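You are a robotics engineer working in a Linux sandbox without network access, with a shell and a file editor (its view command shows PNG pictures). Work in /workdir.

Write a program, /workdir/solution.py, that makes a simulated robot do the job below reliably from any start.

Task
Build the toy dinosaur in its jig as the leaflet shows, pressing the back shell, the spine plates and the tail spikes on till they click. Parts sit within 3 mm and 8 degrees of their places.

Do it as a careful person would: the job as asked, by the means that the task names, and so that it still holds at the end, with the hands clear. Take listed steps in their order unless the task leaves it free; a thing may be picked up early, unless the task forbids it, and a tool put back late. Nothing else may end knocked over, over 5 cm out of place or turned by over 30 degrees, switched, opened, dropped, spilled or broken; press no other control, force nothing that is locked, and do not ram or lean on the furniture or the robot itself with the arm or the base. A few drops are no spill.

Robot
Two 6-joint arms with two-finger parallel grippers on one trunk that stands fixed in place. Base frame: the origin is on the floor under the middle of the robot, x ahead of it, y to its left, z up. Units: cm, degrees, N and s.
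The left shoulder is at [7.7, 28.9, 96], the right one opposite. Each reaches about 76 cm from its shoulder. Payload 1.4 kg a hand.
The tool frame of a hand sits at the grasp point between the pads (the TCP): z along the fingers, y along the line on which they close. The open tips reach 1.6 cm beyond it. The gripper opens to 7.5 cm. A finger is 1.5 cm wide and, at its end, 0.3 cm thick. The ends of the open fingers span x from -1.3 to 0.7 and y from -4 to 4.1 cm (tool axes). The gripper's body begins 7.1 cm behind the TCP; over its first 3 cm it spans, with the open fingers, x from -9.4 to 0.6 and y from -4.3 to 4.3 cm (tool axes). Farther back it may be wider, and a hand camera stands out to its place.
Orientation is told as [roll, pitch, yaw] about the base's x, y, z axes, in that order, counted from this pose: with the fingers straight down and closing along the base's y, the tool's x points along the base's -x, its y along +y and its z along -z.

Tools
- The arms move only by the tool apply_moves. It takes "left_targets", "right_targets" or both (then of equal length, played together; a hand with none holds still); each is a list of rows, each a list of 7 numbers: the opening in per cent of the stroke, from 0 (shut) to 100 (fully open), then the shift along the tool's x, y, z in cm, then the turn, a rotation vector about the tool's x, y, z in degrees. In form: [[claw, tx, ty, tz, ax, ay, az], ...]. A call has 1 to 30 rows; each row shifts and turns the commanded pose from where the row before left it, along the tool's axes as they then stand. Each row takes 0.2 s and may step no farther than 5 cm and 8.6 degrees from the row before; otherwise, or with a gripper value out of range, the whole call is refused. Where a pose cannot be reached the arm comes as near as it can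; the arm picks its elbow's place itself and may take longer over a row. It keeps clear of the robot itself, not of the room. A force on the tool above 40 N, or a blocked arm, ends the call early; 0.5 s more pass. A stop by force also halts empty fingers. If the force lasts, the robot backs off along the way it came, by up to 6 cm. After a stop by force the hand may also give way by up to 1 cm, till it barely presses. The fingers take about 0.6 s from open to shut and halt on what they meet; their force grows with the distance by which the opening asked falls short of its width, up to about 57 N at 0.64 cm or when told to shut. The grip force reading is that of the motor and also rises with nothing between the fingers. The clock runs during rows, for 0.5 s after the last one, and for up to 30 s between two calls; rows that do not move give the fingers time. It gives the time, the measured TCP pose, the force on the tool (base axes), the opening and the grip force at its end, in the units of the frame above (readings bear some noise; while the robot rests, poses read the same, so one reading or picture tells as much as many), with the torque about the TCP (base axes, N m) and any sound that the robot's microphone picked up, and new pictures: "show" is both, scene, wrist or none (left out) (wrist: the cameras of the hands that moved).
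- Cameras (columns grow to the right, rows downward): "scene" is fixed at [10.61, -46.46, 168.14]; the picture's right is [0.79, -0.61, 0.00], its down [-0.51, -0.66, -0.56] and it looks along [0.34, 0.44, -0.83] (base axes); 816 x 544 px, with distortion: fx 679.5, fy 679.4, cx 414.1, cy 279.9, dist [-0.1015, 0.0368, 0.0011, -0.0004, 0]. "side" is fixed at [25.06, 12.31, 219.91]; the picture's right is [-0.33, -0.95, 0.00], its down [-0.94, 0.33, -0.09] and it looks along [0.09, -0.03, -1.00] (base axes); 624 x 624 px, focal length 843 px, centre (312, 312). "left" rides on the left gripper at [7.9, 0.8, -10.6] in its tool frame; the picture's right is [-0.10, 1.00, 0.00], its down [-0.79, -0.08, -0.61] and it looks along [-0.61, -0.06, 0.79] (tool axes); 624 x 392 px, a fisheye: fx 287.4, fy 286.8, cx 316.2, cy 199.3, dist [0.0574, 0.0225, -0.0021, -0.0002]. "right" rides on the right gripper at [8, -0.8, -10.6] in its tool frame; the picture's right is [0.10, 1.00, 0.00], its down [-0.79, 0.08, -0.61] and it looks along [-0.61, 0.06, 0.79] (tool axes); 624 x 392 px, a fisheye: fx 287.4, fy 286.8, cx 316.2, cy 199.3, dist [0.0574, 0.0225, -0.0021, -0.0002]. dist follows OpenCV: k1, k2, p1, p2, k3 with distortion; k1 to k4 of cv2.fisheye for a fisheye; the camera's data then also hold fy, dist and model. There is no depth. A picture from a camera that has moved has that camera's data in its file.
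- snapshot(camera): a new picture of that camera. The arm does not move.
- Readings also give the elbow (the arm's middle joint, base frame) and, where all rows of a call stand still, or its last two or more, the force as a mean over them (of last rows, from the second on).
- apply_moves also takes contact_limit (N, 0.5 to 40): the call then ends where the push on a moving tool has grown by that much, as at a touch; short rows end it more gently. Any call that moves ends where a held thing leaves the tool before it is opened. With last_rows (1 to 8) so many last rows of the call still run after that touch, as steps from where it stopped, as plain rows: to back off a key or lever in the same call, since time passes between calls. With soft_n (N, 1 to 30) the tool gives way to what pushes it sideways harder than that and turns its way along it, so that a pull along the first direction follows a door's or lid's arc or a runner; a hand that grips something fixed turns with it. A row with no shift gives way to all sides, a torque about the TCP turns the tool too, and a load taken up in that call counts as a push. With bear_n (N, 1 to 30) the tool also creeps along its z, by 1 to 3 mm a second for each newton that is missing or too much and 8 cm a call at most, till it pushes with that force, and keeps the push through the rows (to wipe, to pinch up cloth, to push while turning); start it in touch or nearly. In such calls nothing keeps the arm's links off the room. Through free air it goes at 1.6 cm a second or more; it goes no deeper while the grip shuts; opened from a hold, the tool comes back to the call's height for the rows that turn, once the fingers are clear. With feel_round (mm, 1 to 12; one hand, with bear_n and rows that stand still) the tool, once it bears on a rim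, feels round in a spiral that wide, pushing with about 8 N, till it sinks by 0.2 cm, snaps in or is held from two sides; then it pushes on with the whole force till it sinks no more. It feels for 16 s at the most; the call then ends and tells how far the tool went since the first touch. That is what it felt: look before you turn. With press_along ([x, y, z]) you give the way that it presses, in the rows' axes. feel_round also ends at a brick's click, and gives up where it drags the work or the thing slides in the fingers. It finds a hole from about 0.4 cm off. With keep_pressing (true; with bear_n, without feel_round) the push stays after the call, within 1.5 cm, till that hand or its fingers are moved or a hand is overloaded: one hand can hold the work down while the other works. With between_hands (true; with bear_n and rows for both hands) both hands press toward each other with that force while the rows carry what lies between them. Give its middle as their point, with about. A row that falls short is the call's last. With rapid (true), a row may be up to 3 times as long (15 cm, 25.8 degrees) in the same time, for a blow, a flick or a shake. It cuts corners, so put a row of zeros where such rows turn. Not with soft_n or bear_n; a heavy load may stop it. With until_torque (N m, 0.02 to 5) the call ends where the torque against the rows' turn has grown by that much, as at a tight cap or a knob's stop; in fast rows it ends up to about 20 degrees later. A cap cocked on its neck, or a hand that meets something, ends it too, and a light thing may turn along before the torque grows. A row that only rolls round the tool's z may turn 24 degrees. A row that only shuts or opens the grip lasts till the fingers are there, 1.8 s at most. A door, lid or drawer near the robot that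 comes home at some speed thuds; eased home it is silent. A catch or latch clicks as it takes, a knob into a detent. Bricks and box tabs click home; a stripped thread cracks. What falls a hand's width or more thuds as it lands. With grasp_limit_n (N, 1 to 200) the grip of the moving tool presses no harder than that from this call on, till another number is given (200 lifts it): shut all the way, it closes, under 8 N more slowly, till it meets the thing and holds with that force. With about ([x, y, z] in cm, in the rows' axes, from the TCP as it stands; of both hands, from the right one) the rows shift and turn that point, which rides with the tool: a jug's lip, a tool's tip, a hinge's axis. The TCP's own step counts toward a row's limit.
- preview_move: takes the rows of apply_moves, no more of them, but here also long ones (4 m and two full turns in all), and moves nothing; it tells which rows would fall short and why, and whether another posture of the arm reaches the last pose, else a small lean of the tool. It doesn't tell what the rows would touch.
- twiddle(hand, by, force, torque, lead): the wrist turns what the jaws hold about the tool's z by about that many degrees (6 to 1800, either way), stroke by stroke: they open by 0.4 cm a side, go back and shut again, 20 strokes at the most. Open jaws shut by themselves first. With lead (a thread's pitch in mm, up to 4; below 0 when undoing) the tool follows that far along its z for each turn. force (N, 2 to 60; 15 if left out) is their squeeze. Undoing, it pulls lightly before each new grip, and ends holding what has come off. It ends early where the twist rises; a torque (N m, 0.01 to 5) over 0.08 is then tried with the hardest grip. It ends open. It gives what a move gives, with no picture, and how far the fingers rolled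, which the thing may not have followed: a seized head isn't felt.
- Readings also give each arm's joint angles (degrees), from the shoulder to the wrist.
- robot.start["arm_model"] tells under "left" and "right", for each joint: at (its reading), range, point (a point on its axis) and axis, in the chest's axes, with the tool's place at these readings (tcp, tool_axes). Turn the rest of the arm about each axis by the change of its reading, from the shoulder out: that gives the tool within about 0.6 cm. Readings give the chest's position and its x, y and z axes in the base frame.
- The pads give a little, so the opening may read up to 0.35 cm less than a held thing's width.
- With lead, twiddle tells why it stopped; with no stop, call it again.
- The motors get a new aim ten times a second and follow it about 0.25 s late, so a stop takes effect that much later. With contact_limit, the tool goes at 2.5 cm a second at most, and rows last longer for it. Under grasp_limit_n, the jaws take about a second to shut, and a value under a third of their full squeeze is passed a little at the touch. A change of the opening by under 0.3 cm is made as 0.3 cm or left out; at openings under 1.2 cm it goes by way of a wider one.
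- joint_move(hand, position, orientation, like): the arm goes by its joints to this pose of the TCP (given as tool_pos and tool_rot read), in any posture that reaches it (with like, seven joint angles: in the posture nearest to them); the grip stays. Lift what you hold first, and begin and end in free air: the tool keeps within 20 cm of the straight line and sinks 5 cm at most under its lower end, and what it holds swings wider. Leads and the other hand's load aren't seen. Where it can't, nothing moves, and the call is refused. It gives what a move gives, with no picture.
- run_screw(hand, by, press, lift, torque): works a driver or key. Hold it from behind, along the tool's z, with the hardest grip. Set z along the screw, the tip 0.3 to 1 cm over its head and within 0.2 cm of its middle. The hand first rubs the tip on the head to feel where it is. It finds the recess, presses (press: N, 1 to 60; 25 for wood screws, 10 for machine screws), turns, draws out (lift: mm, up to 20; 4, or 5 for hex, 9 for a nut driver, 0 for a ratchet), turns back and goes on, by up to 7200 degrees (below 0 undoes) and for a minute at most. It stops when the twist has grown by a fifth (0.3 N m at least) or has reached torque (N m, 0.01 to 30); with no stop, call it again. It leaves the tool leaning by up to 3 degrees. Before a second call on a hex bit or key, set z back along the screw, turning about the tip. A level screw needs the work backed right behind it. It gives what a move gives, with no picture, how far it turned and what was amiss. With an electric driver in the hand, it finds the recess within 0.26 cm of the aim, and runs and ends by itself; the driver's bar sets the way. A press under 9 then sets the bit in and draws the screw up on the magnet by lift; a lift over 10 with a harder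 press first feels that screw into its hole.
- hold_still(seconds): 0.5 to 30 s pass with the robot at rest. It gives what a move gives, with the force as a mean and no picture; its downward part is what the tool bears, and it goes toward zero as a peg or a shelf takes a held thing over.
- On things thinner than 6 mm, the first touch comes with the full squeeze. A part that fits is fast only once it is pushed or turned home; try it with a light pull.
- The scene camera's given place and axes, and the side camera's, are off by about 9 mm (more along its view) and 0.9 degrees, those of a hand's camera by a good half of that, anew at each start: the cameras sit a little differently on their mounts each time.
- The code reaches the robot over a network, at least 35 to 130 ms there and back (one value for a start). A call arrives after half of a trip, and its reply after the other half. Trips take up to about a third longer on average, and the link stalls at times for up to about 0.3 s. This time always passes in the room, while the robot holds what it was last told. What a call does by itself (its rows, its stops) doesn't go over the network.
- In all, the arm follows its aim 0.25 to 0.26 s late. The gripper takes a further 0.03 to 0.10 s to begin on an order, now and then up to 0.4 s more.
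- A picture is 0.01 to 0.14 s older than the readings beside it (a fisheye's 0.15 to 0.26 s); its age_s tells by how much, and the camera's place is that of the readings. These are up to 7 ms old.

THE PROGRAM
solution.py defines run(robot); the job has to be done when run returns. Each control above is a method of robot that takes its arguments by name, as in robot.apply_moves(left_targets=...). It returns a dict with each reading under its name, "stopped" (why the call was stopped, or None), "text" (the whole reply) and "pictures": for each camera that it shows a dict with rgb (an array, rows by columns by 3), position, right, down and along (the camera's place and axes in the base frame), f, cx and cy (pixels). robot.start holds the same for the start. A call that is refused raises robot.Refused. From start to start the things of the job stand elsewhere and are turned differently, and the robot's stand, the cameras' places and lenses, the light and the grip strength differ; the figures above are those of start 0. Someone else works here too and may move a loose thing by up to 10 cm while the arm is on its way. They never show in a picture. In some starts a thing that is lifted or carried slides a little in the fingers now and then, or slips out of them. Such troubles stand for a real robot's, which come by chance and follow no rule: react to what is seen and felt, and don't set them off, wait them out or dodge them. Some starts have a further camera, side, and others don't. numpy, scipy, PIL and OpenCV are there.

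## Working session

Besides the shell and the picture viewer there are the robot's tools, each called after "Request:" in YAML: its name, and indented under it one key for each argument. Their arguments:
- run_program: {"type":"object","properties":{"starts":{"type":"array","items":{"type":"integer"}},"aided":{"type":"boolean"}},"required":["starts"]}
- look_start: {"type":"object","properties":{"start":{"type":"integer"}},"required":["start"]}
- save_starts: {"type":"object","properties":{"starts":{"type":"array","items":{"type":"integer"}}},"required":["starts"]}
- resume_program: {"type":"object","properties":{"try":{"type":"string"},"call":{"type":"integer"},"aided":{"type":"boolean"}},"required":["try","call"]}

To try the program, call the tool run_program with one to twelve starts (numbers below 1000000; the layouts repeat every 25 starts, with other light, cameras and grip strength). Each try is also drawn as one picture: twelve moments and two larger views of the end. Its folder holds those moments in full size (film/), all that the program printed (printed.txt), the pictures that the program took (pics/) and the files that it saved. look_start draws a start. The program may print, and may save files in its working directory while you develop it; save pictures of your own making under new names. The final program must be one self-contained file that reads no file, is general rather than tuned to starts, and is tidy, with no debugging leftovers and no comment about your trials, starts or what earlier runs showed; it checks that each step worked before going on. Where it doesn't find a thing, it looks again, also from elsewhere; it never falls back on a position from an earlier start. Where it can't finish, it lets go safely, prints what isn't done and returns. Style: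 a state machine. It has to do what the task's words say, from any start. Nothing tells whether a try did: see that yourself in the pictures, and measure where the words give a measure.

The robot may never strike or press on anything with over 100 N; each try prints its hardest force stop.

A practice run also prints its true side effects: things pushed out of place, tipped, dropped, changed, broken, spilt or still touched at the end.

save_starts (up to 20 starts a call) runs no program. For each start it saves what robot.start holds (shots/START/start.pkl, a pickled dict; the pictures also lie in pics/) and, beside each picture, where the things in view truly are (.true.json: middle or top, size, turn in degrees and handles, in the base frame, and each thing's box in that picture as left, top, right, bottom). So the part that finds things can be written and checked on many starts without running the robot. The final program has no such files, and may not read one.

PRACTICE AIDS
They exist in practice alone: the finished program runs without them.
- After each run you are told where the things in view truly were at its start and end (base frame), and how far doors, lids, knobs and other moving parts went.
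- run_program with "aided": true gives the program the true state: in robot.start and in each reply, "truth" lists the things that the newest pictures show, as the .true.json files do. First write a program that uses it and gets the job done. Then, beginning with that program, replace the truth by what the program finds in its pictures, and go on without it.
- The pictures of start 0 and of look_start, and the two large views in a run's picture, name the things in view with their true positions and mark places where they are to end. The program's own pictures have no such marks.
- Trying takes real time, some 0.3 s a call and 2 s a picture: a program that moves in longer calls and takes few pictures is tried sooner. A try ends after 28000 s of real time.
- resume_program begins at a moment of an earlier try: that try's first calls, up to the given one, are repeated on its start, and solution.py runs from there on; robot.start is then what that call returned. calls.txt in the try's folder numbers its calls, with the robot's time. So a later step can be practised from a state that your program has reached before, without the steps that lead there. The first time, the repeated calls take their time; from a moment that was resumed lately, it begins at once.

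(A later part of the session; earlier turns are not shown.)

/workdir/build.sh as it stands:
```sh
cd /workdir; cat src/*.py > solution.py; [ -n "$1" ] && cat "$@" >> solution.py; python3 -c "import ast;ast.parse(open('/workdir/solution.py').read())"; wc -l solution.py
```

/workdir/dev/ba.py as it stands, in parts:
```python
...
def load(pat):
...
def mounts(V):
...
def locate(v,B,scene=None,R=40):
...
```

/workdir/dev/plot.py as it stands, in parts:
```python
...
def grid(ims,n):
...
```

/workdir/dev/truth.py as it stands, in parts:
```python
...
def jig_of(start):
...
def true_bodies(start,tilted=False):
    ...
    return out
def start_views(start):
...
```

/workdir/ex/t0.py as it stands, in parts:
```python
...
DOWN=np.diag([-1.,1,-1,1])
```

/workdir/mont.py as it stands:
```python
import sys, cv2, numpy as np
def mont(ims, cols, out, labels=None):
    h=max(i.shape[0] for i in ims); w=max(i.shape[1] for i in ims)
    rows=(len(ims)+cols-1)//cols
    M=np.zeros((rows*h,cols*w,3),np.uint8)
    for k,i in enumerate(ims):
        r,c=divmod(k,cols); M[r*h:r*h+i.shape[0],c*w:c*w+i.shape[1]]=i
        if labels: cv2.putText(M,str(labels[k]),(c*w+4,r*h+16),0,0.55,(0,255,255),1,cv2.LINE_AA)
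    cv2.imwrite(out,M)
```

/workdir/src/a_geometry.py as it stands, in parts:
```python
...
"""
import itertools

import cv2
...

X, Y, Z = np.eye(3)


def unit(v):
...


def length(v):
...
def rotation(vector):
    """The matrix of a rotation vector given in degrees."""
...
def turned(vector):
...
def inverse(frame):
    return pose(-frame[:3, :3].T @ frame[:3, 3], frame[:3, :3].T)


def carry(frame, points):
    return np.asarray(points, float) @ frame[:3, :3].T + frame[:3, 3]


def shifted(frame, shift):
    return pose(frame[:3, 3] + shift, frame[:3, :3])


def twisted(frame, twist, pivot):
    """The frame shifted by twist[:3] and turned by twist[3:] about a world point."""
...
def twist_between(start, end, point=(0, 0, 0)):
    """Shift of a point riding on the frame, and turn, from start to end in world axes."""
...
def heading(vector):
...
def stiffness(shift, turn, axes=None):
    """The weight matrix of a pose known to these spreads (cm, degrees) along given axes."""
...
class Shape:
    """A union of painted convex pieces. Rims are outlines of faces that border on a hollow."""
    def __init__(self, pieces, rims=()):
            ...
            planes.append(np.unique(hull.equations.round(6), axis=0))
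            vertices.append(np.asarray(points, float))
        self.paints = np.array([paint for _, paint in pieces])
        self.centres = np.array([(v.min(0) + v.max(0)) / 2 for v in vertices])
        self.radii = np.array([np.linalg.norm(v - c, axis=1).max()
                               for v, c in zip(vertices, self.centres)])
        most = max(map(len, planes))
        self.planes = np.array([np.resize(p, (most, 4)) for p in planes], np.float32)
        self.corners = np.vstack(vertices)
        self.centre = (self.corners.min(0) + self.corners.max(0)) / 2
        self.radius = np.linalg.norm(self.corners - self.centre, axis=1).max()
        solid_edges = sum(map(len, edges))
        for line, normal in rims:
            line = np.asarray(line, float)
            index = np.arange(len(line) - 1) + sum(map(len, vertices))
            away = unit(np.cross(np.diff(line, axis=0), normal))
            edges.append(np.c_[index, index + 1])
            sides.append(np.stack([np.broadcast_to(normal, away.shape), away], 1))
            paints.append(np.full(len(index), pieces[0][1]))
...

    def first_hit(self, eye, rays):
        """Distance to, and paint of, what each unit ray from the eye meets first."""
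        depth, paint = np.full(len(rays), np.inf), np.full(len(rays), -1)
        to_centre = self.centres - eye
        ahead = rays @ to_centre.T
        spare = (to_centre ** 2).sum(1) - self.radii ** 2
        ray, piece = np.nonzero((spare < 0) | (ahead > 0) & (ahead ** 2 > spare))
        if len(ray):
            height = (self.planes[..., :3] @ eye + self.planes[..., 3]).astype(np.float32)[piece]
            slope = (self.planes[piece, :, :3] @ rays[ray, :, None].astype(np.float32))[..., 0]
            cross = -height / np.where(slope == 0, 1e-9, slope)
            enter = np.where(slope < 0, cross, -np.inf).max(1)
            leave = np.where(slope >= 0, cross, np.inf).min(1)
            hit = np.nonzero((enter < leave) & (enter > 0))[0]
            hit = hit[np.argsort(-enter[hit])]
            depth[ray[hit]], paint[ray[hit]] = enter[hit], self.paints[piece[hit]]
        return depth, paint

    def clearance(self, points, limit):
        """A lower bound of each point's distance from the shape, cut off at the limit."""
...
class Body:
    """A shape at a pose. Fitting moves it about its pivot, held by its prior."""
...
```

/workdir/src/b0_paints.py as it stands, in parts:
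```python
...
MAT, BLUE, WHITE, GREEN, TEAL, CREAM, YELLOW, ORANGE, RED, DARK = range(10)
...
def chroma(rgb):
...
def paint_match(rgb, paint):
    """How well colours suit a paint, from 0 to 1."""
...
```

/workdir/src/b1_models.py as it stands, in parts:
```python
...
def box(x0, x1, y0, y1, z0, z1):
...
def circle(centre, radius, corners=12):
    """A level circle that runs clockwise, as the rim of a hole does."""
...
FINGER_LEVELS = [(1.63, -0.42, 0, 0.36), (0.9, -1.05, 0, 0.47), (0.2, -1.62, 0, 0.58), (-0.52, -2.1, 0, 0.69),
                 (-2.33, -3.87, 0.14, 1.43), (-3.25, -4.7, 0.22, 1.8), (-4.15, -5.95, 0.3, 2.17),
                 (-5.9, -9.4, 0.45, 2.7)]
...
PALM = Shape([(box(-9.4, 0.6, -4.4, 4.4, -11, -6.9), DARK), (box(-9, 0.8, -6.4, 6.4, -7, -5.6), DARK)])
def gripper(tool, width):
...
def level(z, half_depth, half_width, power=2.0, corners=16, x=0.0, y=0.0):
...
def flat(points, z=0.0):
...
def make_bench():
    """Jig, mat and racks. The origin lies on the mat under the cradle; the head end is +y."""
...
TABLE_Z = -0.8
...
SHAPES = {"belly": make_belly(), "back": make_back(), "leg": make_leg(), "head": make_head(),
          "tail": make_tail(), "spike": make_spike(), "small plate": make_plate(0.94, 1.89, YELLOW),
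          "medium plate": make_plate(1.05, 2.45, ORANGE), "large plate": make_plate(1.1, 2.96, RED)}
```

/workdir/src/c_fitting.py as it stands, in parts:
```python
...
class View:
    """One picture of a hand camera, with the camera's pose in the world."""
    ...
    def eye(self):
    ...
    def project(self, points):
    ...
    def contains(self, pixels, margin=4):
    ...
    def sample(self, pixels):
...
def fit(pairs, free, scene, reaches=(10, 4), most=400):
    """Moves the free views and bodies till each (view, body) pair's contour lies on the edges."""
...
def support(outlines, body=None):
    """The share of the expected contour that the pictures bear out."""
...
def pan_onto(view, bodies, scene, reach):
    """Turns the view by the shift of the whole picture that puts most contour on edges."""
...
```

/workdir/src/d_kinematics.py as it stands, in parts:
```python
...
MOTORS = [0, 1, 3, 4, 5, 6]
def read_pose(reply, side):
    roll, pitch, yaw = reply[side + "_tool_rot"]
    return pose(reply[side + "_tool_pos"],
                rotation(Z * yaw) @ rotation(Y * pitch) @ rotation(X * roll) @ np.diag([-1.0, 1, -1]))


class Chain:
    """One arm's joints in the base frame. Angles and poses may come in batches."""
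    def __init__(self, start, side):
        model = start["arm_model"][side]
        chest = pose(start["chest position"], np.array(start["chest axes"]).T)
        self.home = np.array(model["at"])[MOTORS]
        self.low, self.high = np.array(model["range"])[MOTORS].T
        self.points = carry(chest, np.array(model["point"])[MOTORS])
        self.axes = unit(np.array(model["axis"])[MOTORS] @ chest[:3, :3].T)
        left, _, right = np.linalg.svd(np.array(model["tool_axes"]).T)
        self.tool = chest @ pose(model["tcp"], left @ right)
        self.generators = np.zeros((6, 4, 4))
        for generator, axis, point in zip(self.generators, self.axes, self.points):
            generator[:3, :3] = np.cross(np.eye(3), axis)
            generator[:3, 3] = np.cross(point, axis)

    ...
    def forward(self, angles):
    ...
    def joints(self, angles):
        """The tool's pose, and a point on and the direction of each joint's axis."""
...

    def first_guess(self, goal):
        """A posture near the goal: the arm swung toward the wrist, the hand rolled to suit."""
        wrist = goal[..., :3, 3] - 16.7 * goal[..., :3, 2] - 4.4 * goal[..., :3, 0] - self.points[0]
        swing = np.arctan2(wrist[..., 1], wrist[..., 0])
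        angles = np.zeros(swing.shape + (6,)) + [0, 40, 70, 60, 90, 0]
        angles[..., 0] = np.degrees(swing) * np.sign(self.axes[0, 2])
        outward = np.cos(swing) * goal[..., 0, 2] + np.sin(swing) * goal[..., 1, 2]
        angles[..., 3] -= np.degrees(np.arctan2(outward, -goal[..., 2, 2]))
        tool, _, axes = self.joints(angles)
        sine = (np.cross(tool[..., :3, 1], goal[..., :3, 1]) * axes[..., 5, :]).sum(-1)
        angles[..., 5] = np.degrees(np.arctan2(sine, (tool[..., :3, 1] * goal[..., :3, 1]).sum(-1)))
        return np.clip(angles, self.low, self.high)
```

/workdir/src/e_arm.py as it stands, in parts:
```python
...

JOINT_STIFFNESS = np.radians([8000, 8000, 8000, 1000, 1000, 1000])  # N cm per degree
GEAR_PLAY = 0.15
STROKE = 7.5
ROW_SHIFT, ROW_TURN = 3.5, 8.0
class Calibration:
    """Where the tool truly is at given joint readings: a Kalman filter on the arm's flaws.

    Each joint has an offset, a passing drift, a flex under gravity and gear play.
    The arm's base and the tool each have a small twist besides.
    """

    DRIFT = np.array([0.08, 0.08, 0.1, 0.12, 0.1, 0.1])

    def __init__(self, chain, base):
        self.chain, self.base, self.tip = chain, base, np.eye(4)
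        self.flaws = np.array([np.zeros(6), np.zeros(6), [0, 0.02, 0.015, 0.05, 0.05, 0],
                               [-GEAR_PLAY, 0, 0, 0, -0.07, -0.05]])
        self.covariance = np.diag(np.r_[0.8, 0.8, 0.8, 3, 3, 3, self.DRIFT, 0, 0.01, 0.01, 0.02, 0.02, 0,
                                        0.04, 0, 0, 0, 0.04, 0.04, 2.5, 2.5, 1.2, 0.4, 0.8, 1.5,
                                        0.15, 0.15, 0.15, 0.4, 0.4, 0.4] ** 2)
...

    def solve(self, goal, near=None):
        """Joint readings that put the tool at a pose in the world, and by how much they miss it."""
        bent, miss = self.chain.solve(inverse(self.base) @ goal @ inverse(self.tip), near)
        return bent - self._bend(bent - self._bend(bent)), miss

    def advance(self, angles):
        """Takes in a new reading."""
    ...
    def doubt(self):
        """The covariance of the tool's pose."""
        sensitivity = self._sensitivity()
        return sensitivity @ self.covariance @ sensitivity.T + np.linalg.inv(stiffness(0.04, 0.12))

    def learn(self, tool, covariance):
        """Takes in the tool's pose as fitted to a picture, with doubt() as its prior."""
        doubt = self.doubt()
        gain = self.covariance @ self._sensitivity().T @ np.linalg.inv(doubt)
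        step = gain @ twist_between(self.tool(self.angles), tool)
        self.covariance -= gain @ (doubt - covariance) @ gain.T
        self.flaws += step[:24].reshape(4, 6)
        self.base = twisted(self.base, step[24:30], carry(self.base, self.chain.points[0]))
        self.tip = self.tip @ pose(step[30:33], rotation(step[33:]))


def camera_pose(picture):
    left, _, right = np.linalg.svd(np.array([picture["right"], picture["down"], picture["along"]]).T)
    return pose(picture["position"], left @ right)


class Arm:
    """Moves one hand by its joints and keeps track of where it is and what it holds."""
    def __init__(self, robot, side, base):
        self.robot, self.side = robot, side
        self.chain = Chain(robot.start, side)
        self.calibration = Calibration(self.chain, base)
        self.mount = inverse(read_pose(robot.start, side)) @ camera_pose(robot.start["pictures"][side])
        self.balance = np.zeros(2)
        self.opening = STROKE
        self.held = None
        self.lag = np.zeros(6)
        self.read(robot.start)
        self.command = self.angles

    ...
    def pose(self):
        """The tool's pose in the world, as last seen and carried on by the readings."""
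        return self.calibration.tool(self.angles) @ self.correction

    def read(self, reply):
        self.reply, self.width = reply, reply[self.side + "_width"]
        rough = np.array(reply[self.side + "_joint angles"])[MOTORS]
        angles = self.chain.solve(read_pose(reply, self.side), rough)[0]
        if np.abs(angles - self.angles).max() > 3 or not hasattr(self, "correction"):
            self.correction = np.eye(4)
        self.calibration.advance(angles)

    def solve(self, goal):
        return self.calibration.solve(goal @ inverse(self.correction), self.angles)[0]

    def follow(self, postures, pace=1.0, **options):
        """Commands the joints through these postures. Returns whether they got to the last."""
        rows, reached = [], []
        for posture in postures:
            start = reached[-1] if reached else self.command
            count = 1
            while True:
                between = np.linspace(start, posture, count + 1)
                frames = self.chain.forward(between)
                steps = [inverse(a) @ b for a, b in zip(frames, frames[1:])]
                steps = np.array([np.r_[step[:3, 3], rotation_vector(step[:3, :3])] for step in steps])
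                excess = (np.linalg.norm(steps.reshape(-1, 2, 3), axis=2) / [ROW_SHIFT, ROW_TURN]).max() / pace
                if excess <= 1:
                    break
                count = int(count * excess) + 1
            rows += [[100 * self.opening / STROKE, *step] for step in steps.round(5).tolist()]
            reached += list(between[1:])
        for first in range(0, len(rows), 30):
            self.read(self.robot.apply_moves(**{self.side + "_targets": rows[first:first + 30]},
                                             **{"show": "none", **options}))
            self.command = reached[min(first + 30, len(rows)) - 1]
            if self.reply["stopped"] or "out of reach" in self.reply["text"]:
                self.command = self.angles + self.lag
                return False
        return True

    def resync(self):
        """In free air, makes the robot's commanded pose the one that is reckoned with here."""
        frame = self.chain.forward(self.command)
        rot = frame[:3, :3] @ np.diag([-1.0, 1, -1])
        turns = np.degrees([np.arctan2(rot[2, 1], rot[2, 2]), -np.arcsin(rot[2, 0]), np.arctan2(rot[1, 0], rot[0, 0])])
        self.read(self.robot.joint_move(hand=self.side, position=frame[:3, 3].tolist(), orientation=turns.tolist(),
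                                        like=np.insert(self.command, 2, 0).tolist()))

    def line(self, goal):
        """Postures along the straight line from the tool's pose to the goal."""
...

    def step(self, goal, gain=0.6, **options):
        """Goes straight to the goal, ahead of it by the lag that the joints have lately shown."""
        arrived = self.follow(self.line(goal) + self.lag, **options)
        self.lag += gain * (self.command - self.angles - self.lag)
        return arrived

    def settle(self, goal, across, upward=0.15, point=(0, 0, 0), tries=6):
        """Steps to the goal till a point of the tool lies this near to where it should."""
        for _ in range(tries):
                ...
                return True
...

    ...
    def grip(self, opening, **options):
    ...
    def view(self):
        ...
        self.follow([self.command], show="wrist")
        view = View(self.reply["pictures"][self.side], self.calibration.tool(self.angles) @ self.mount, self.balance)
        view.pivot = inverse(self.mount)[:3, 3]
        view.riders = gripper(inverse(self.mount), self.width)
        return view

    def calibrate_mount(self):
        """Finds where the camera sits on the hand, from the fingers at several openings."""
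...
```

View /workdir/v/a.png

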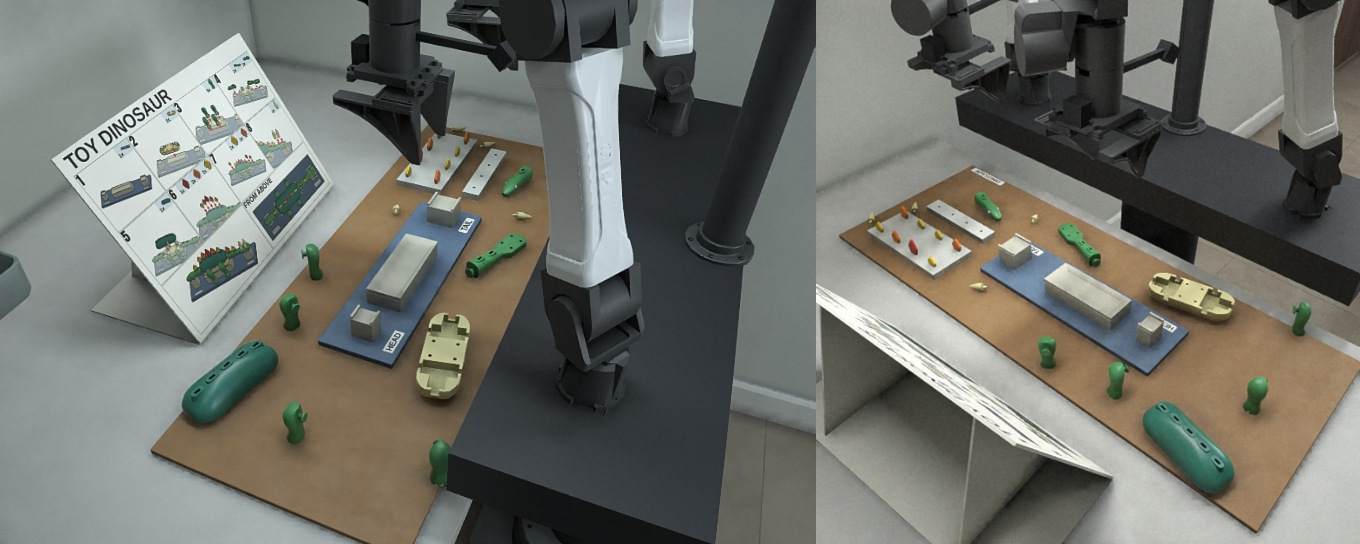

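```bash
cd /workdir/dev && cat > beam2.py <<'E'
from lib import *
from scipy.optimize import differential_evolution
Q,Lb=pickle.load(open('beam.pkl','rb')); st=pickle.load(open('../shots/11/start.pkl','rb')); K=Chain(st,'right')
T,P,A=K.joints(Q)
pts=np.vstack([carry(b.pose,b.shape.corners) for b in gripper(np.eye(4),7.5)]); pts=pts[ConvexHull(pts).vertices]
wr=np.vstack([level(z,3.2,3.2,2,8,-4.4) for z in (-12,-16,-20)]); cam=np.array([[8,-.8,-10.6]])
W=lambda p:np.einsum('nij,pj->npi',T[:,:3,:3],p)+T[:,None,:3,3]
G,C=W(np.vstack([pts,wr])),W(cam)
def dist(p,x):
    xf,z0,z1,yb,r1,r2=x[:6]
    d=np.stack([p[...,0]-xf,z0-p[...,2],p[...,2]-z1,np.abs(p[...,1])-yb],-1); b=np.linalg.norm(np.maximum(d,0),axis=-1)+np.minimum(d.max(-1),0)
    def caps(a,e): 
        t=np.clip(((p-a)*e).sum(-1)/(e*e).sum(-1),0,1); return np.linalg.norm(p-a-t[...,None]*e,axis=-1)
    return np.minimum(b,np.minimum(caps(np.array([6,-30,88.]),np.array([0,0,8.]))-r1,caps(P[:,None,1],(P[:,2]-P[:,1])[:,None])-r2)).min(1)
D=lambda x:np.minimum(dist(G,x),dist(C,x)-x[6])
def cost(x): return np.log1p(np.exp(np.where(Lb,1,-1)*D(x)/.3)).sum()
r=differential_evolution(cost,[(8,18),(76,88),(84,94),(38,55),(2,9),(2,9),(0,4)],seed=0,maxiter=25,popsize=8,polish=True); print(r.x,r.fun)
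d=D(r.x); print(np.sort(d[Lb==1])[-12:],np.sort(d[Lb==0])[:12])
for i in np.argsort(-d*Lb)[:5]: print(d[i].round(1),T[i,:3,3].round(0),C[i].round(0),Q[i].round(0))
E
python3 beam2.py
```

```text
[16.47  76.456 85.652 44.081  6.627  3.473  1.197] 99.2721614085005
[0.287 0.296 0.332 0.527 0.535 0.69  0.713 0.714 0.773 0.797 0.855 1.028] [-1.918 -0.511 -0.49  -0.377 -0.282 -0.257 -0.239 -0.237 -0.226 -0.207 -0.192 -0.174]
1.0 [ 22. -12.  84.] [[ 25. -16.  96.]] [ 64.  21. 119.  52. 102. -45.]
0.9 [ 19. -12.  84.] [[  9. -16.  92.]] [ 55.  -1. 139.  35.  99.  37.]
0.8 [ 25. -33.  90.] [[ 15. -29.  96.]] [ -8. -27. 145.  40.  96.  16.]
0.8 [ 21. -11.  82.] [[ 15. -20.  91.]] [ 49.   2. 141.  24.  86.  -2.]
0.7 [ 23. -35.  89.] [[ 13. -34.  98.]] [-19. -17. 140.  48.  84.  -6.]
```

```bash
cd /workdir/dev && python3 - <<'E'
s=open('beam2.py').read()
s=s.replace("+np.minimum(d.max(-1),0)","+np.minimum(d.max(-1),0)-x[7]").replace("[(8,18),(76,88),(84,94),(38,55),(2,9),(2,9),(0,4)],seed=0,maxiter=25,popsize=8","[(8,18),(72,86),(80,90),(36,50),(2,9),(2,9),(0,4),(0,5)],seed=1,maxiter=40,popsize=6")
s=s.replace("T,P,A=K.joints(Q)","k=(Lb==1)|(np.roll(Lb,-1)==1)|(np.roll(Lb,-2)==1)|(np.arange(len(Lb))%7==0); Q=Q[k];Lb=Lb[k]\nT,P,A=K.joints(Q)")
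open('beam2.py','w').write(s)
E
time python3 beam2.py; python3 - <<'E'
import json,numpy as np,cv2,pickle
d=pickle.load(open('/workdir/shots/11/start.pkl','rb')); p=d['pictures']['side']
def ray(u,v): return p['along']+p['right']*(u-312)/p['f']+p['down']*(v-312)/p['f']
s=624/544
for z in (84,85,86,87):
    print(z,[ (p['position']+ray((u-816)*s,v*s)*(z-p['position'][2])/ray((u-816)*s,v*s)[2]).round(1) for u,v in ((958,94),(1352,262))])
for x in (11,12,13,14):
    print(x,[ (p['position']+ray((u-816)*s,v*s)*(x-p['position'][0])/ray((u-816)*s,v*s)[0]).round(1) for u,v in ((958,94),(958,122),(1352,262),(1347,300))])
E
```

```text
[15.847 77.206 85.098 43.481  6.689  3.834  1.122  0.676] 93.2569841477199
[0.271 0.278 0.282 0.541 0.577 0.658 0.704 0.718 0.728 0.8   0.81  0.906] [-1.904 -0.551 -0.497 -0.438 -0.329 -0.299 -0.293 -0.287 -0.261 -0.246 -0.221 -0.145]
0.9 [ 22. -12.  84.] [[ 25. -16.  96.]] [ 64.  21. 119.  52. 102. -45.]
0.8 [ 25. -33.  90.] [[ 15. -29.  96.]] [ -8. -27. 145.  40.  96.  16.]
0.8 [ 19. -12.  84.] [[  9. -16.  92.]] [ 55.  -1. 139.  35.  99.  37.]
0.7 [ 23. -35.  89.] [[ 13. -34.  98.]] [-19. -17. 140.  48.  84.  -6.]
0.7 [ 21. -11.  82.] [[ 15. -20.  91.]] [ 49.   2. 141.  24.  86.  -2.]
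84 [array([ 12. , -46.7,  84. ]), array([13.4, 41.9, 84. ])]
85 [array([ 13.4, -44.9,  85. ]), array([14.8, 42.1, 85. ])]
86 [array([ 14.8, -43.1,  86. ]), array([16.2, 42.3, 86. ])]
87 [array([ 16.2, -41.3,  87. ]), array([17.5, 42.5, 87. ])]
11 [array([ 11. , -48. ,  83.2]), array([ 11. , -49.6,  75.9]), array([11. , 41.5, 82.2]), array([11. , 42.8, 75. ])]
12 [array([ 12. , -46.7,  84. ]), array([ 12. , -48.3,  76.8]), array([12. , 41.6, 82.9]), array([12. , 42.9, 75.9])]
13 [array([ 13. , -45.4,  84.7]), array([ 13. , -47. ,  77.6]), array([13. , 41.8, 83.7]), array([13. , 43.1, 76.7])]
14 [array([ 14. , -44.1,  85.4]), array([ 14. , -45.6,  78.4]), array([14. , 41.9, 84.4]), array([14. , 43.2, 77.5])]
real	0m12.671s
user	0m12.620s
sys	0m0.040s
```

```bash
cd /workdir
cd dev && cat > leaf.py <<'E'
from truth import *
B=make_bench()
V=load('004_start20/x*leaf.pkl'); mounts(V); j=jig_of(20)
W=[]
for v in V:
    v.pose=pose(-j)@v.read; v.prior=(v.pose.copy(),stiffness(1.5,4))
    try:
        s=locate(v,B,B+true_bodies(20),50)
        if s>.55: W.append(v)
    except Exception as e: pass
for st in (11,7,3,16):
    for v in start_views(st):
        if locate(v,B,B+true_bodies(st),50)>.55: W.append(v)
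print(len(W)); pickle.dump(W,open('leafviews.pkl','wb'))
E
python3 leaf.py; cat > leaf2.py <<'E'
from truth import *
from plot import grid
W=pickle.load(open('leafviews.pkl','rb'))
C=np.array(eval(sys.argv[1]),float); ims=[]
for v in W[-8:]+W[:1]:
    im=v.image[...,::-1].clip(0,255).astype(np.uint8).copy()
    for a,b in zip(C,np.roll(C,1,0)):
        for p in v.project(np.linspace(a,b,30)): cv2.circle(im,tuple(p.round().astype(int).tolist()),1,(0,0,255),-1)
    ims.append(im[150:])
cv2.imwrite('../v/a.png',grid(ims[:6],2))
E
python3 leaf2.py "[(19,-21.3,-.8),(19,20.8,-.8),(32,20.8,27),(32,-21.3,27)]"
```

```text
12
```

View /workdir/v/a.png

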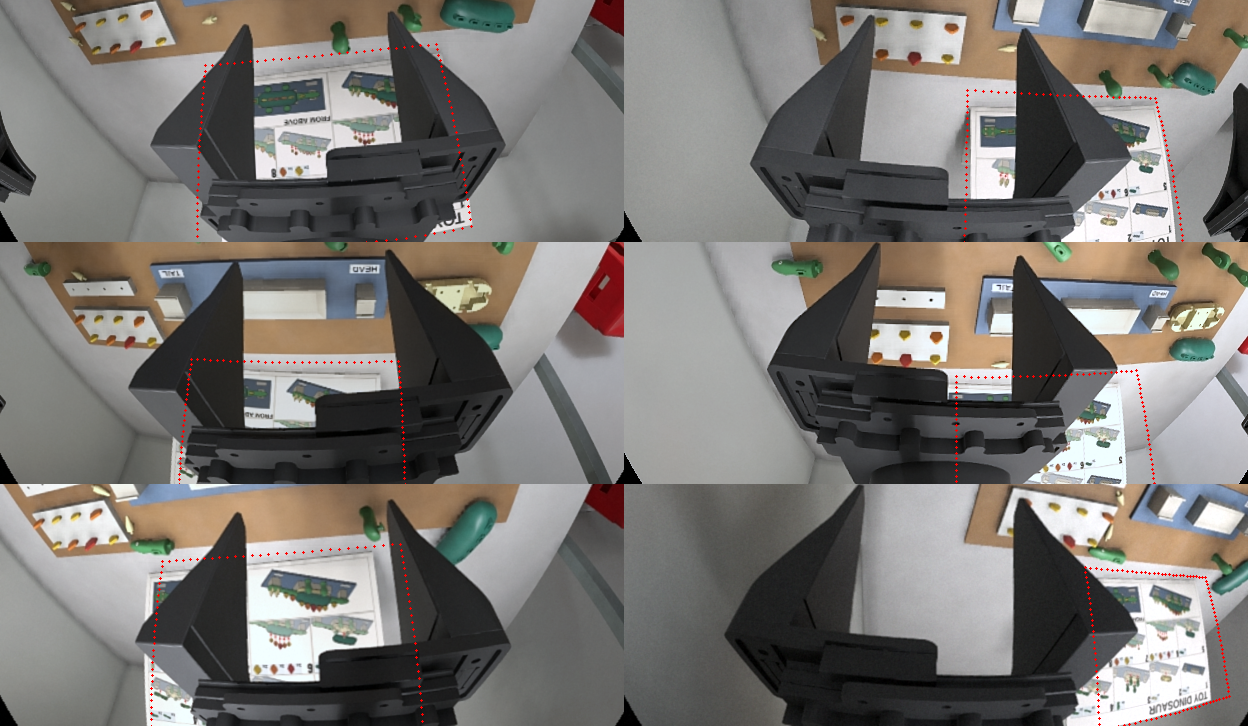

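```bash
cd /workdir/dev && cat > leaf3.py <<'E'
from truth import *
from plot import grid
W=pickle.load(open('leafviews.pkl','rb'))
print([v.name for v in W])
V=load('004_start20/x*leaf.pkl')
ims=[cv2.resize(v.image[...,::-1].clip(0,255).astype(np.uint8),None,fx=.5,fy=.5,interpolation=cv2.INTER_AREA) for v in V]
S=[cv2.resize(cv2.imread(f'/workdir/shots/{s}/pics/000_scene.png'),(312,196),interpolation=cv2.INTER_AREA) for s in range(12)]
cv2.imwrite('../v/a.png',grid(ims[:8]+S,4))
E
python3 leaf3.py; ls ../runs/007_start11/*wide.pkl | wc -l
```

```text
['x003_leaf', 'x006_leaf', 'x009_leaf', 'x012_leaf', '11l', '11r', '7l', '7r', '3l', '3r', '16l', '16r']
20
```

View /workdir/v/a.png

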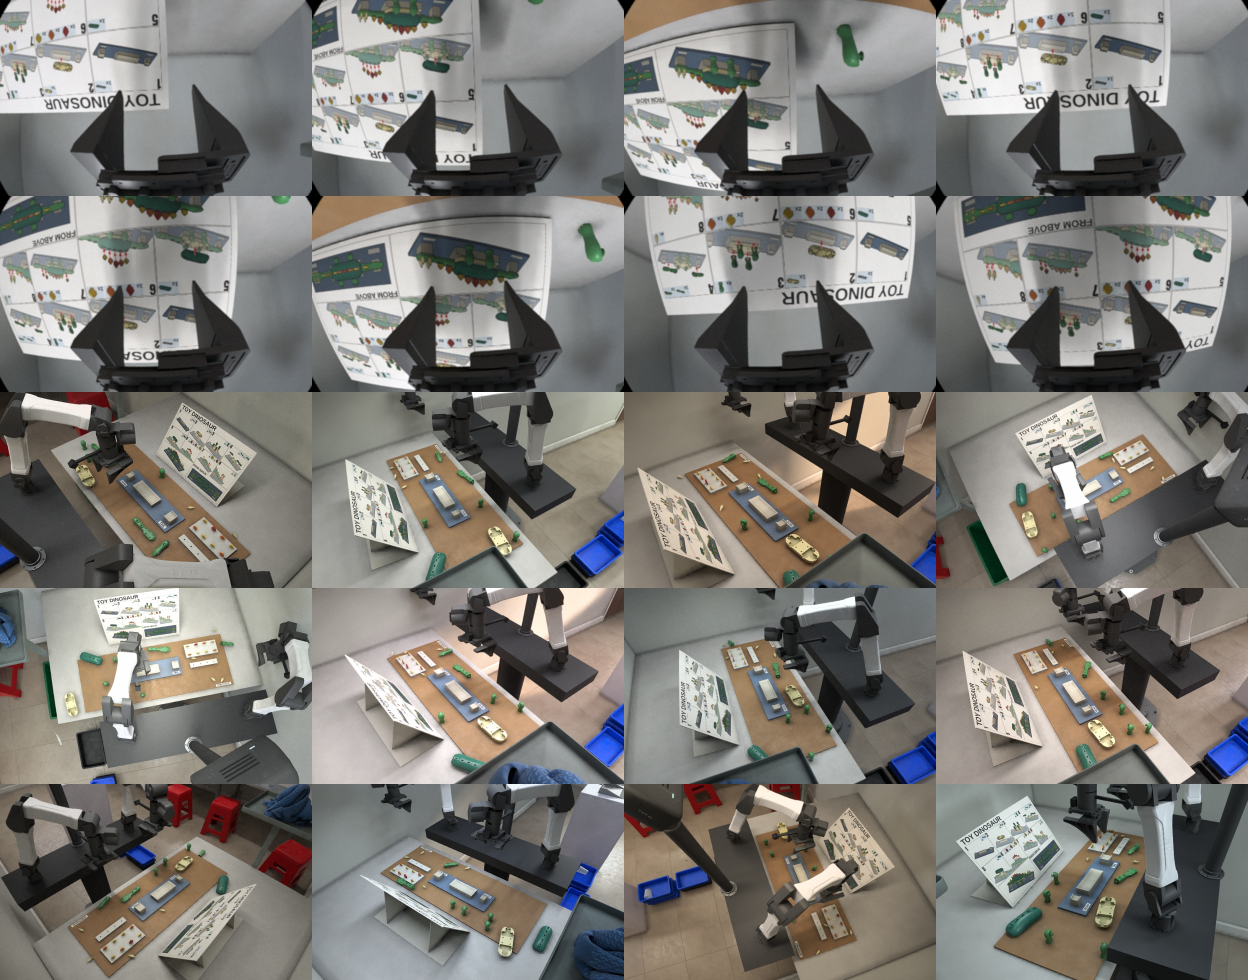

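```bash
cd /workdir
python3 - <<'E'
s=open('src/a_geometry.py').read()
s=s.replace('''        self.corners = np.vstack(vertices)
        self.centre = (self.corners.min(0) + self.corners.max(0)) / 2
''','''        self.corners, self.breaks = np.vstack(vertices), np.cumsum([len(v) for v in vertices[:-1]], dtype=int)
        self.bounds = np.array([self.corners.min(0), self.corners.max(0)])
        self.centre = self.bounds.mean(0)
''')
s=s.replace('''    def first_hit(self, eye, rays):
        """Distance to''','''    @functools.cached_property
    def skin(self):
        """Points along the edges, a few millimetres apart."""
        points = np.vstack([np.linspace(a, b, int(length(b - a) / 0.4) + 2)
                            for a, b in self.vertices[self.edges[~self.is_rim]]])
        points = points[np.argsort(-np.linalg.norm(points - self.centre, axis=1))]
        return points[np.unique((points * 12 / np.sqrt(8 * self.radius)).round(), axis=0, return_index=True)[1]]

    def first_hit(self, eye, rays):
        """Distance to''')
s=s.replace("import itertools\n","import functools\nimport itertools\n")
s=s.replace("X, Y, Z = np.eye(3)\n","X, Y, Z = np.eye(3)\nDOWN = np.diag([-1.0, 1, -1, 1])\n")
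s=s.replace('''    return pose(-frame[:3, :3].T @ frame[:3, 3], frame[:3, :3].T)
''','''    return np.linalg.inv(frame)
''')
s=s.replace('''    return np.asarray(points, float) @ frame[:3, :3].T + frame[:3, 3]
''','''    """The points moved by a frame, or by each of several frames."""
    shift = frame[:3, 3] if frame.ndim == 2 else frame[:, None, :3, 3]
    return np.asarray(points, float) @ frame[..., :3, :3].swapaxes(-1, -2) + shift
''')
s=s.replace('''    return pose(frame[:3, 3] + shift, frame[:3, :3])
''','''    return pose(shift) @ frame
''')
open('src/a_geometry.py','w').write(s)

s=open('src/d_kinematics.py').read()
s=s.replace('''        self.low, self.high = np.array(model["range"])[MOTORS].T
''','''        self.low, self.high = np.array(model["range"])[MOTORS].T
        self.safe = (np.maximum(self.low + 4, [-180, -60, 28, -90, 25, -180]),
                     np.minimum(self.high - 4, [180, 110, 170, 90, 155, 180]))
''')
a=s.index("    def solve(self"); b=s.index("    def first_guess")
s=s[:a]+'''    def solve(self, goal, angles=None, limits=None, turn_weight=0.3):
        """Joint angles for the goal, and by how much (about in cm) they miss it."""
        if angles is None:
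            angles = self.first_guess(goal)
        low, high = limits or (self.low, self.high)
        scale = np.repeat([1, turn_weight], 3)
        for _ in range(14):
            tool, jacobian = self.jacobian(angles)
            turn = np.cross(tool[..., :3, :3], goal[..., :3, :3], axis=-2).sum(-1) / 2
            miss = np.concatenate([goal[..., :3, 3] - tool[..., :3, 3], np.degrees(turn)], -1) * scale
            if np.abs(miss).max() < 1e-4:
                break
            across = (jacobian * scale[:, None]).swapaxes(-1, -2)
            pull = across @ miss[..., None]
            free = ~np.where(pull[..., 0] < 0, angles <= low, angles >= high)[..., None]
            across = across * free
            step = np.linalg.solve(across @ across.swapaxes(-1, -2) + 2e-5 * np.eye(6), pull * free)[..., 0]
            step *= np.minimum(1, 25 / np.maximum(np.abs(step).max(-1, keepdims=True), 1e-9))
            angles = np.clip(angles + step, low, high)
        flipped = (tool[..., :3, :3] * goal[..., :3, :3]).sum((-1, -2)) < 1
        return angles, np.linalg.norm(miss, axis=-1) + 30 * flipped

'''+s[b:]
s=s.replace('''    return pose(reply[side + "_tool_pos"],
                rotation(Z * yaw) @ rotation(Y * pitch) @ rotation(X * roll) @ np.diag([-1.0, 1, -1]))''','''    return pose(reply[side + "_tool_pos"], rotation(Z * yaw) @ rotation(Y * pitch) @ rotation(X * roll)) @ DOWN''')
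open('src/d_kinematics.py','w').write(s)

s=open('src/e_arm.py').read()
s=s.replace("DRIFT = np.array([0.08, 0.08, 0.1, 0.12, 0.1, 0.1])","DRIFT = np.array([0.1, 0.1, 0.12, 0.2, 0.15, 0.15])")
s=s.replace(" + np.linalg.inv(stiffness(0.04, 0.12))","")
a=s.index("        step = gain @ twist_between(self.tool"); b=s.index("def camera_pose")
s=s[:a]+'''        self.covariance -= gain @ (doubt - covariance) @ gain.T
        for _ in range(3):
            step = gain @ twist_between(self.tool(self.angles), tool)
            self.flaws += step[:24].reshape(4, 6)
            self.base = twisted(self.base, step[24:30], carry(self.base, self.chain.points[0]))
            self.tip = self.tip @ pose(step[30:33], rotation(step[33:]))


'''+s[b:]
s=s.replace('''        return self.calibration.tool(self.angles) @ self.correction''','''        return self.calibration.tool(self.angles)''')
s=s.replace('''        angles = self.chain.solve(read_pose(reply, self.side), rough)[0]
        if np.abs(angles - self.angles).max() > 3 or not hasattr(self, "correction"):
            self.correction = np.eye(4)
        self.calibration.advance(angles)
''','''        self.calibration.advance(self.chain.solve(read_pose(reply, self.side), rough)[0])
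''')
s=s.replace("self.calibration.solve(goal @ inverse(self.correction), self.angles)[0]","self.calibration.solve(goal, self.angles)[0]")
s=s.replace('''rot = frame[:3, :3] @ np.diag([-1.0, 1, -1])''','''rot = frame @ DOWN''')
s=s.replace("self.calibration.tool(self.angles) @ self.mount, self.balance","self.pose @ self.mount, self.balance")
s=s.replace("JOINT_STIFFNESS = np.radians([8000, 8000, 8000, 1000, 1000, 1000])  # N cm per degree\n","JOINT_STIFFNESS = np.radians([8000, 8000, 8000, 1000, 1000, 1000])  # N cm per degree\nJOINT_FRICTION = np.array([0.18, 0.55, 0.35, 0.45, 0.2, 0.25])  # degrees by which a joint trails\n")
a=s.index("    def step(self"); b=s.index("    def settle")
s=s[:a]+'''    def go(self, postures, gain=0.5, **options):
        """Goes through the postures, commanding ahead by what the joints lose to friction and sag."""
        commands, last = [], self.angles
        for posture in postures:
            self.drag = np.clip(self.drag + (posture - last) / 0.3, -1, 1)
            commands.append(posture + self.sag + self.drag * JOINT_FRICTION)
            last = posture
        arrived = self.follow(commands, **options)
        if arrived:
            self.sag += gain * (last - self.angles)
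        return arrived

    def step(self, goal, **options):
        """Goes straight to a pose in the world."""
        return self.go(self.line(goal), **options)

'''+s[b:]
s=s.replace("self.lag = np.zeros(6)","self.sag, self.drag = np.zeros(6), np.zeros(6)").replace("self.angles + self.lag","self.angles + self.sag")
s=s.replace("self.held = None\n","self.held = self.grasp = None\n")
s=s.replace('''        view.riders = gripper(inverse(self.mount), self.width)
''','''        view.riders = gripper(inverse(self.mount), self.width)
        view.prior = (view.pose, np.linalg.inv(self.calibration.doubt()))
''')
open('src/e_arm.py','w').write(s)
E
cat > src/f_routes.py <<'E'


# ---------------------------------------------------------------- room and routes

def make_finger_points():
    """Points on the finger at +y, close together near its tip."""
    levels, points, z = np.array(FINGER_LEVELS)[::-1].T, [], FINGER_LEVELS[0][0]
    while z > levels[0, 0]:
        spacing = 0.3 + 0.13 * (FINGER_LEVELS[0][0] - z)
        back, inner, outer = (np.interp(z, levels[0], column) for column in levels[1:])
        points += [(x, y, z) for x in np.linspace(back, 0.45, int((0.45 - back) / spacing) + 2) for y in (inner, outer)]
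        z -= spacing
    return np.array(points)


FINGER_POINTS = make_finger_points()
PALM_POINTS = np.array([(x, y, z) for x in np.linspace(-9.4, 0.7, 7) for y in np.linspace(-4.4, 4.4, 6)
                        for z in (-6.9, -11) if z > -7 or abs(y) > 4 or x < -9])
WRIST_POINTS = np.vstack([level(z, 3.2, 3.2, 2, 8, -4.4) for z in (-13, -16, -20)])


def hand_points(arm, opening, load=None):
    """Points on the hand, its camera and its load (tool frame), and the room that each needs."""
    finger = FINGER_POINTS + Y * opening / 2
    points = np.vstack([finger, finger * [1, -1, 1], PALM_POINTS, WRIST_POINTS])
    needs = 0.07 * np.maximum(-points[:, 2], 0)
    rod = np.linspace(carry(arm.mount, -Z), (0, 0, -14), 5)
    carried = np.zeros((0, 3)) if load is None else load
    return np.vstack([points, rod, carried]), np.r_[needs, 2.0, np.full(4, 1.4), np.zeros(len(carried))]


def room(frames, points, needs, bodies, limit=1.0):
    """For each frame, the least gap between the points that it carries and the table or the bodies."""
    world, reach = carry(frames, points), limit + needs.max()
    gaps = world[..., 2] - TABLE_Z
    corners = box(*np.c_[world.min((0, 1)), world.max((0, 1))].ravel())
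    for body in bodies:
        to_body, (low, high) = inverse(body.pose), body.shape.bounds + [[-reach], [reach]]
        span = carry(to_body, corners)
        if (span.max(0) > low).all() and (span.min(0) < high).all():
            local = carry(to_body, world)
            near = ((local > low) & (local < high)).all(-1)
            gaps[near] = np.minimum(gaps[near], body.shape.clearance(local[near], reach))
    return np.minimum((gaps - needs).min(1), limit)


def room_from_robot(arm, angles):
    """For each posture, the gap between the hand and the robot's beam, shoulder and upper arm."""
    tools, joints, _ = arm.chain.joints(angles)
    hull = np.vstack([box(-0.4, 0.4, -4.1, 4.1, 1.6, 1.6)[::2], PALM.corners, WRIST_POINTS, arm.mount[:3, 3]])
    points = carry(tools, hull)
    beyond = np.abs(points - [0, 0, 81.2]) - [16.3, 44, 4.4]
    gaps = np.linalg.norm(np.maximum(beyond, 0), axis=-1) + np.minimum(beyond.max(-1), 0)
    for start, end, radius in ((joints[:, 0] - 4 * Z, joints[:, 0] + 4 * Z, 7.3), (joints[:, 1], joints[:, 2], 4.4)):
        offset, along = points - start[:, None], (end - start)[:, None]
        share = np.clip((offset * along).sum(-1) / (along * along).sum(-1), 0, 1)
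        gaps = np.minimum(gaps, np.linalg.norm(offset - share[..., None] * along, axis=-1) - radius)
    gaps[:, -1] -= 1.2
    return gaps.min(1)


def reach(arm, frames):
    """Postures for poses in the world, and how awkward each is (inf where it is out of reach)."""
    angles, miss = arm.calibration.solve(frames)
    low, high = arm.chain.safe
    spare, gap = np.minimum(angles - low, high - angles), room_from_robot(arm, angles)
    cost = (np.maximum(1 - spare / [10, 10, 25, 10, 20, 8], 0) ** 2).sum(1) + np.maximum(1 - gap / 3, 0) ** 2
    return angles, np.where((miss < 0.02) & (spare.min(1) > 0) & (gap > 0.6), cost, np.inf)


def find_route(arm, goal, bodies):
    """Postures that lead to the goal through free air, as low as is safe; or None."""
    load = None if arm.held is None else carry(arm.grasp, arm.held.shape.skin)
    points, needs = hand_points(arm, max(arm.opening, arm.width), load)
    ends = np.array([arm.angles, goal])

    def gaps(postures):
        return np.minimum(room(arm.calibration.tool(postures), points, needs, bodies, 2.0),
                          room_from_robot(arm, postures) + 1.0)

    def clear(route):
        marks = carry(arm.chain.forward(route), [(0, 0, 0), (9, 0, -10), (-9, 0, -10)])
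        counts = np.linalg.norm(np.diff(marks, axis=0), axis=2).max(1) / 1.2 + 2
        path = np.vstack([np.linspace(a, b, int(n)) for a, b, n in zip(route, route[1:], counts)])
        away = np.linalg.norm(arm.chain.forward(path)[:, None, :3, 3] - marks[[0, -1], 0], axis=2)
        wanted = np.minimum((end_gaps + 0.25 * away).min(1), 1.8)
        return all((gaps(path[k::3]) >= wanted[k::3]).all() for k in range(min(3, len(path))))

    end_gaps = np.minimum(gaps(ends), 1.4) - 0.3
    chance = np.random.default_rng(0)
    for attempt in range(60):
        lift = min(2.5 * attempt, 12.5) + chance.uniform(-10, 8) * (attempt > 5)
        shifts = Z * lift + chance.normal(0, 0.2 * attempt, (2, 3)) * [1, 1, 0.2] * (attempt > 5)
        frames = np.array([shifted(f, s) for f, s in zip(arm.chain.forward(ends), shifts)])
        route = np.vstack([ends[:1], arm.chain.solve(frames, ends, arm.chain.safe, 0.05)[0], ends[1:]])
        if clear(route):
            return route[1:]
    return None


def travel(arm, goal, bodies):
    """Takes the arm to a posture by a free route. Returns whether it got there."""
    route = find_route(arm, goal, bodies)
    return route is not None and arm.go(np.repeat(route, [2, 2, 1], axis=0))


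def viewpoints(arm, target, distance, bodies):
    """Free postures from which the camera sees a point, the steep and easy ones first."""
    outward = heading(target - carry(arm.calibration.base, arm.chain.points[0]))
    sight = carry(arm.mount, distance * unit([0, -0.15, 1]))
    yaws, pitches = np.array(list(itertools.product(range(-90, 91, 30), range(30, -31, -10)))).T
    frames = np.array([pose(target) @ turned(Z * (outward + yaw)) @ turned(Y * pitch) @ DOWN @ pose(-sight)
                       for yaw, pitch in zip(yaws, pitches)])
    angles, cost = reach(arm, frames)
    cost += ((pitches - 30) / 25) ** 2 + (yaws / 70) ** 2
    cost[room(frames, *hand_points(arm, STROKE), bodies, 2.5) < 2.5] = np.inf
    return [angles[k] for k in np.argsort(cost) if np.isfinite(cost[k])]
E
cat > src/g_scene.py <<'E'


# ---------------------------------------------------------------- the scene

def neutral_balance(rgb):
    """The colour cast of a picture, judged by its nearly grey parts."""
    rgb = rgb[::3, ::3].reshape(-1, 3).astype(float)
    colours, cast = chroma(rgb[(rgb.mean(1) > 90) & (rgb.mean(1) < 235)]), np.zeros(2)
    for radius in (0.2, 0.12, 0.07, 0.05):
        near = np.linalg.norm(colours - cast, axis=1) < radius
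        if near.sum() > 50:
            cast = np.median(colours[near], 0)
    return cast


def mat_level(pictures, bench):
    """Where the jig's origin lies in the base frame, roughly, by the colours of mat and jig."""
    cell, height = 0.5, 72.8
    ground = flat(np.mgrid[0:90:cell, -95:95:cell].reshape(2, -1).T, height)
    patch = flat(np.mgrid[-22:22:cell, -54:46:cell].reshape(2, -1).T, 0)
    painted = first_hit(bench, 500 * Z, unit(patch - 500 * Z))[1].reshape(88, 200)
    score = 0
    for picture in pictures:
        view = View(picture, camera_pose(picture), neutral_balance(picture["rgb"]))
        pixels = view.project(ground).reshape(180, 380, 2)
        colours = view.sample(pixels)
        seen = view.contains(pixels) & (colours.mean(2) > 70)
        for paint, weight in ((MAT, 1), (BLUE, 3)):
            match = ((paint_match(colours, paint) - 0.3) * seen).astype(np.float32)
            score += weight * cv2.matchTemplate(match, (painted == paint) - np.float32(0.3), cv2.TM_CCORR)
    x, y = np.unravel_index(np.argmax(score), score.shape)
    return np.array([x * cell + 22, y * cell - 95 + 54, height])


class Scene:
    """What is known of the table and the things on it."""

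    def __init__(self):
        self.bench = make_bench()
        self.leaflet = Body(Shape([(np.vstack([box(18, 45, -28, 28, -0.8, -0.8), box(30, 36, -28, 28, 28, 28)]), WHITE)]), np.eye(4))
        self.parts = []

    def bodies(self, *without):
        return [*self.bench, self.leaflet, *(part for part in self.parts if part not in without)]

    def locate(self, view, bodies):
        """Fits the view to the bench. Returns how well the picture bears that out."""
        pairs, start = [(view, body) for body in self.bench], view.pose
        spread = np.sqrt(np.diag(np.linalg.inv(view.prior[1])))
        if spread.max() < 0.5:
            quality = support(fit(pairs, [view], bodies, (8, 4)))
            if quality > 0.45:
                return quality
        view.pose = start
        pan_onto(view, self.bench, bodies, 50)
        return support(fit(pairs, [view], bodies, (20, 10, 5, 4)))

    def look(self, arm):
        view, bodies = arm.view(), self.bodies(arm.held)
        if arm.held is not None:
            view.riders.append(Body(arm.held.shape, inverse(arm.mount) @ arm.grasp))
        view.quality = self.locate(view, bodies)
        if view.quality > 0.45:
            arm.calibration.learn(view.pose @ inverse(arm.mount), view.covariance)
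        return view
E
cat > ex/e6.py <<'E'

import pickle,time
np.set_printoptions(precision=2,suppress=True,linewidth=170)
def run(robot):
    scene=Scene(); sides=('left','right'); t0=time.process_time()
    jig=mat_level([robot.start['pictures'][s] for s in sides],scene.bench); out=[]; msg='jig %s'%jig
    arms=[Arm(robot,s,pose(-jig)) for s in sides]
    for arm in arms:
        arm.balance=neutral_balance(robot.start['pictures'][arm.side]['rgb']); arm.resync(); arm.calibrate_mount(); arm.grip(STROKE)
        v=scene.look(arm); msg+=' | %.2f'%v.quality; out.append((arm.side,arm.reply,v.pose,v.riders,v.covariance,v.quality))
    PARK=np.array([-30,5,100,70,90,0.])
    msg+=' park %s'%travel(arms[1],PARK,scene.bodies())
    for arm,ys in zip(arms,((12,36),(-12,-36))):
        for x,y in ((-8,ys[0]),(14,ys[0]),(14,ys[1]),(-8,ys[1])):
            P=viewpoints(arm,np.array([x,y,0.]),29,scene.bodies())
            if not P: msg+=' none'; continue
            ok=travel(arm,P[0],scene.bodies()); b=arm.pose; v=scene.look(arm); out.append((arm.side,arm.reply,v.pose,v.riders,v.covariance,v.quality))
            msg+=' %s%.2f/%.1f'%('' if ok else 'X',v.quality,length(twist_between(b,arm.pose)[:3]))
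        msg+=' park %s'%travel(arm,PARK,scene.bodies())
    print(msg,'cpu %.0f'%(time.process_time()-t0))
    pickle.dump((out,[dict(mount=a.mount,balance=a.balance,cal=vars(a.calibration)|{'chain':None}) for a in arms]),open('survey.pkl','wb'),) if 0 else None
    pickle.dump(([(s,r,p,c,q) for s,r,p,_,c,q in out],[dict(mount=a.mount,balance=a.balance,cal=vars(a.calibration)|{'chain':None}) for a in arms],{k:v for k,v in robot.start.items() if k!='pictures'}),open('survey.pkl','wb'))
E
bash build.sh ex/e6.py; cd dev; cat > t_jig.py <<'E'
from truth import *
B=make_bench(); t=time.time()
for s in range(25):
    d=pickle.load(open(f'/workdir/shots/{s}/start.pkl','rb')); print((mat_level([d['pictures'][k] for k in ('left','right')],B)-jig_of(s))[:2].round(1),end=' ')
print(time.time()-t,{k:len(s.skin) for k,s in SHAPES.items()},len(FINGER_POINTS),len(PALM_POINTS))
E
python3 t_jig.py
```

```text
1146 solution.py
[1.  0.2] [-0.5 -0.2] [-2.5  2.8] [-0.5 -1.2] [ 0.5 -1.8] [ 1.  -2.2] [ 2.5 -1.8] [-1.   1.8] [1.5 1.2] [0.  1.2] [ 1.5 -2.2] [1.  0.2] [-1.5  0.2] [0.  2.8] [ 0.5 -1.2] [-2.5  0.2] [ 0.  -1.2] [-0.5  0.8] [0.  1.2] [0.  0.8] [ 1.5 -0.2] [-3.   1.2] [-2.   1.2] [1.5 0.2] [-0.5  0.2] 1.4933793544769287 {'belly': 420, 'back': 430, 'leg': 289, 'head': 283, 'tail': 334, 'spike': 124, 'small plate': 62, 'medium plate': 64, 'large plate': 75} 146 60
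```

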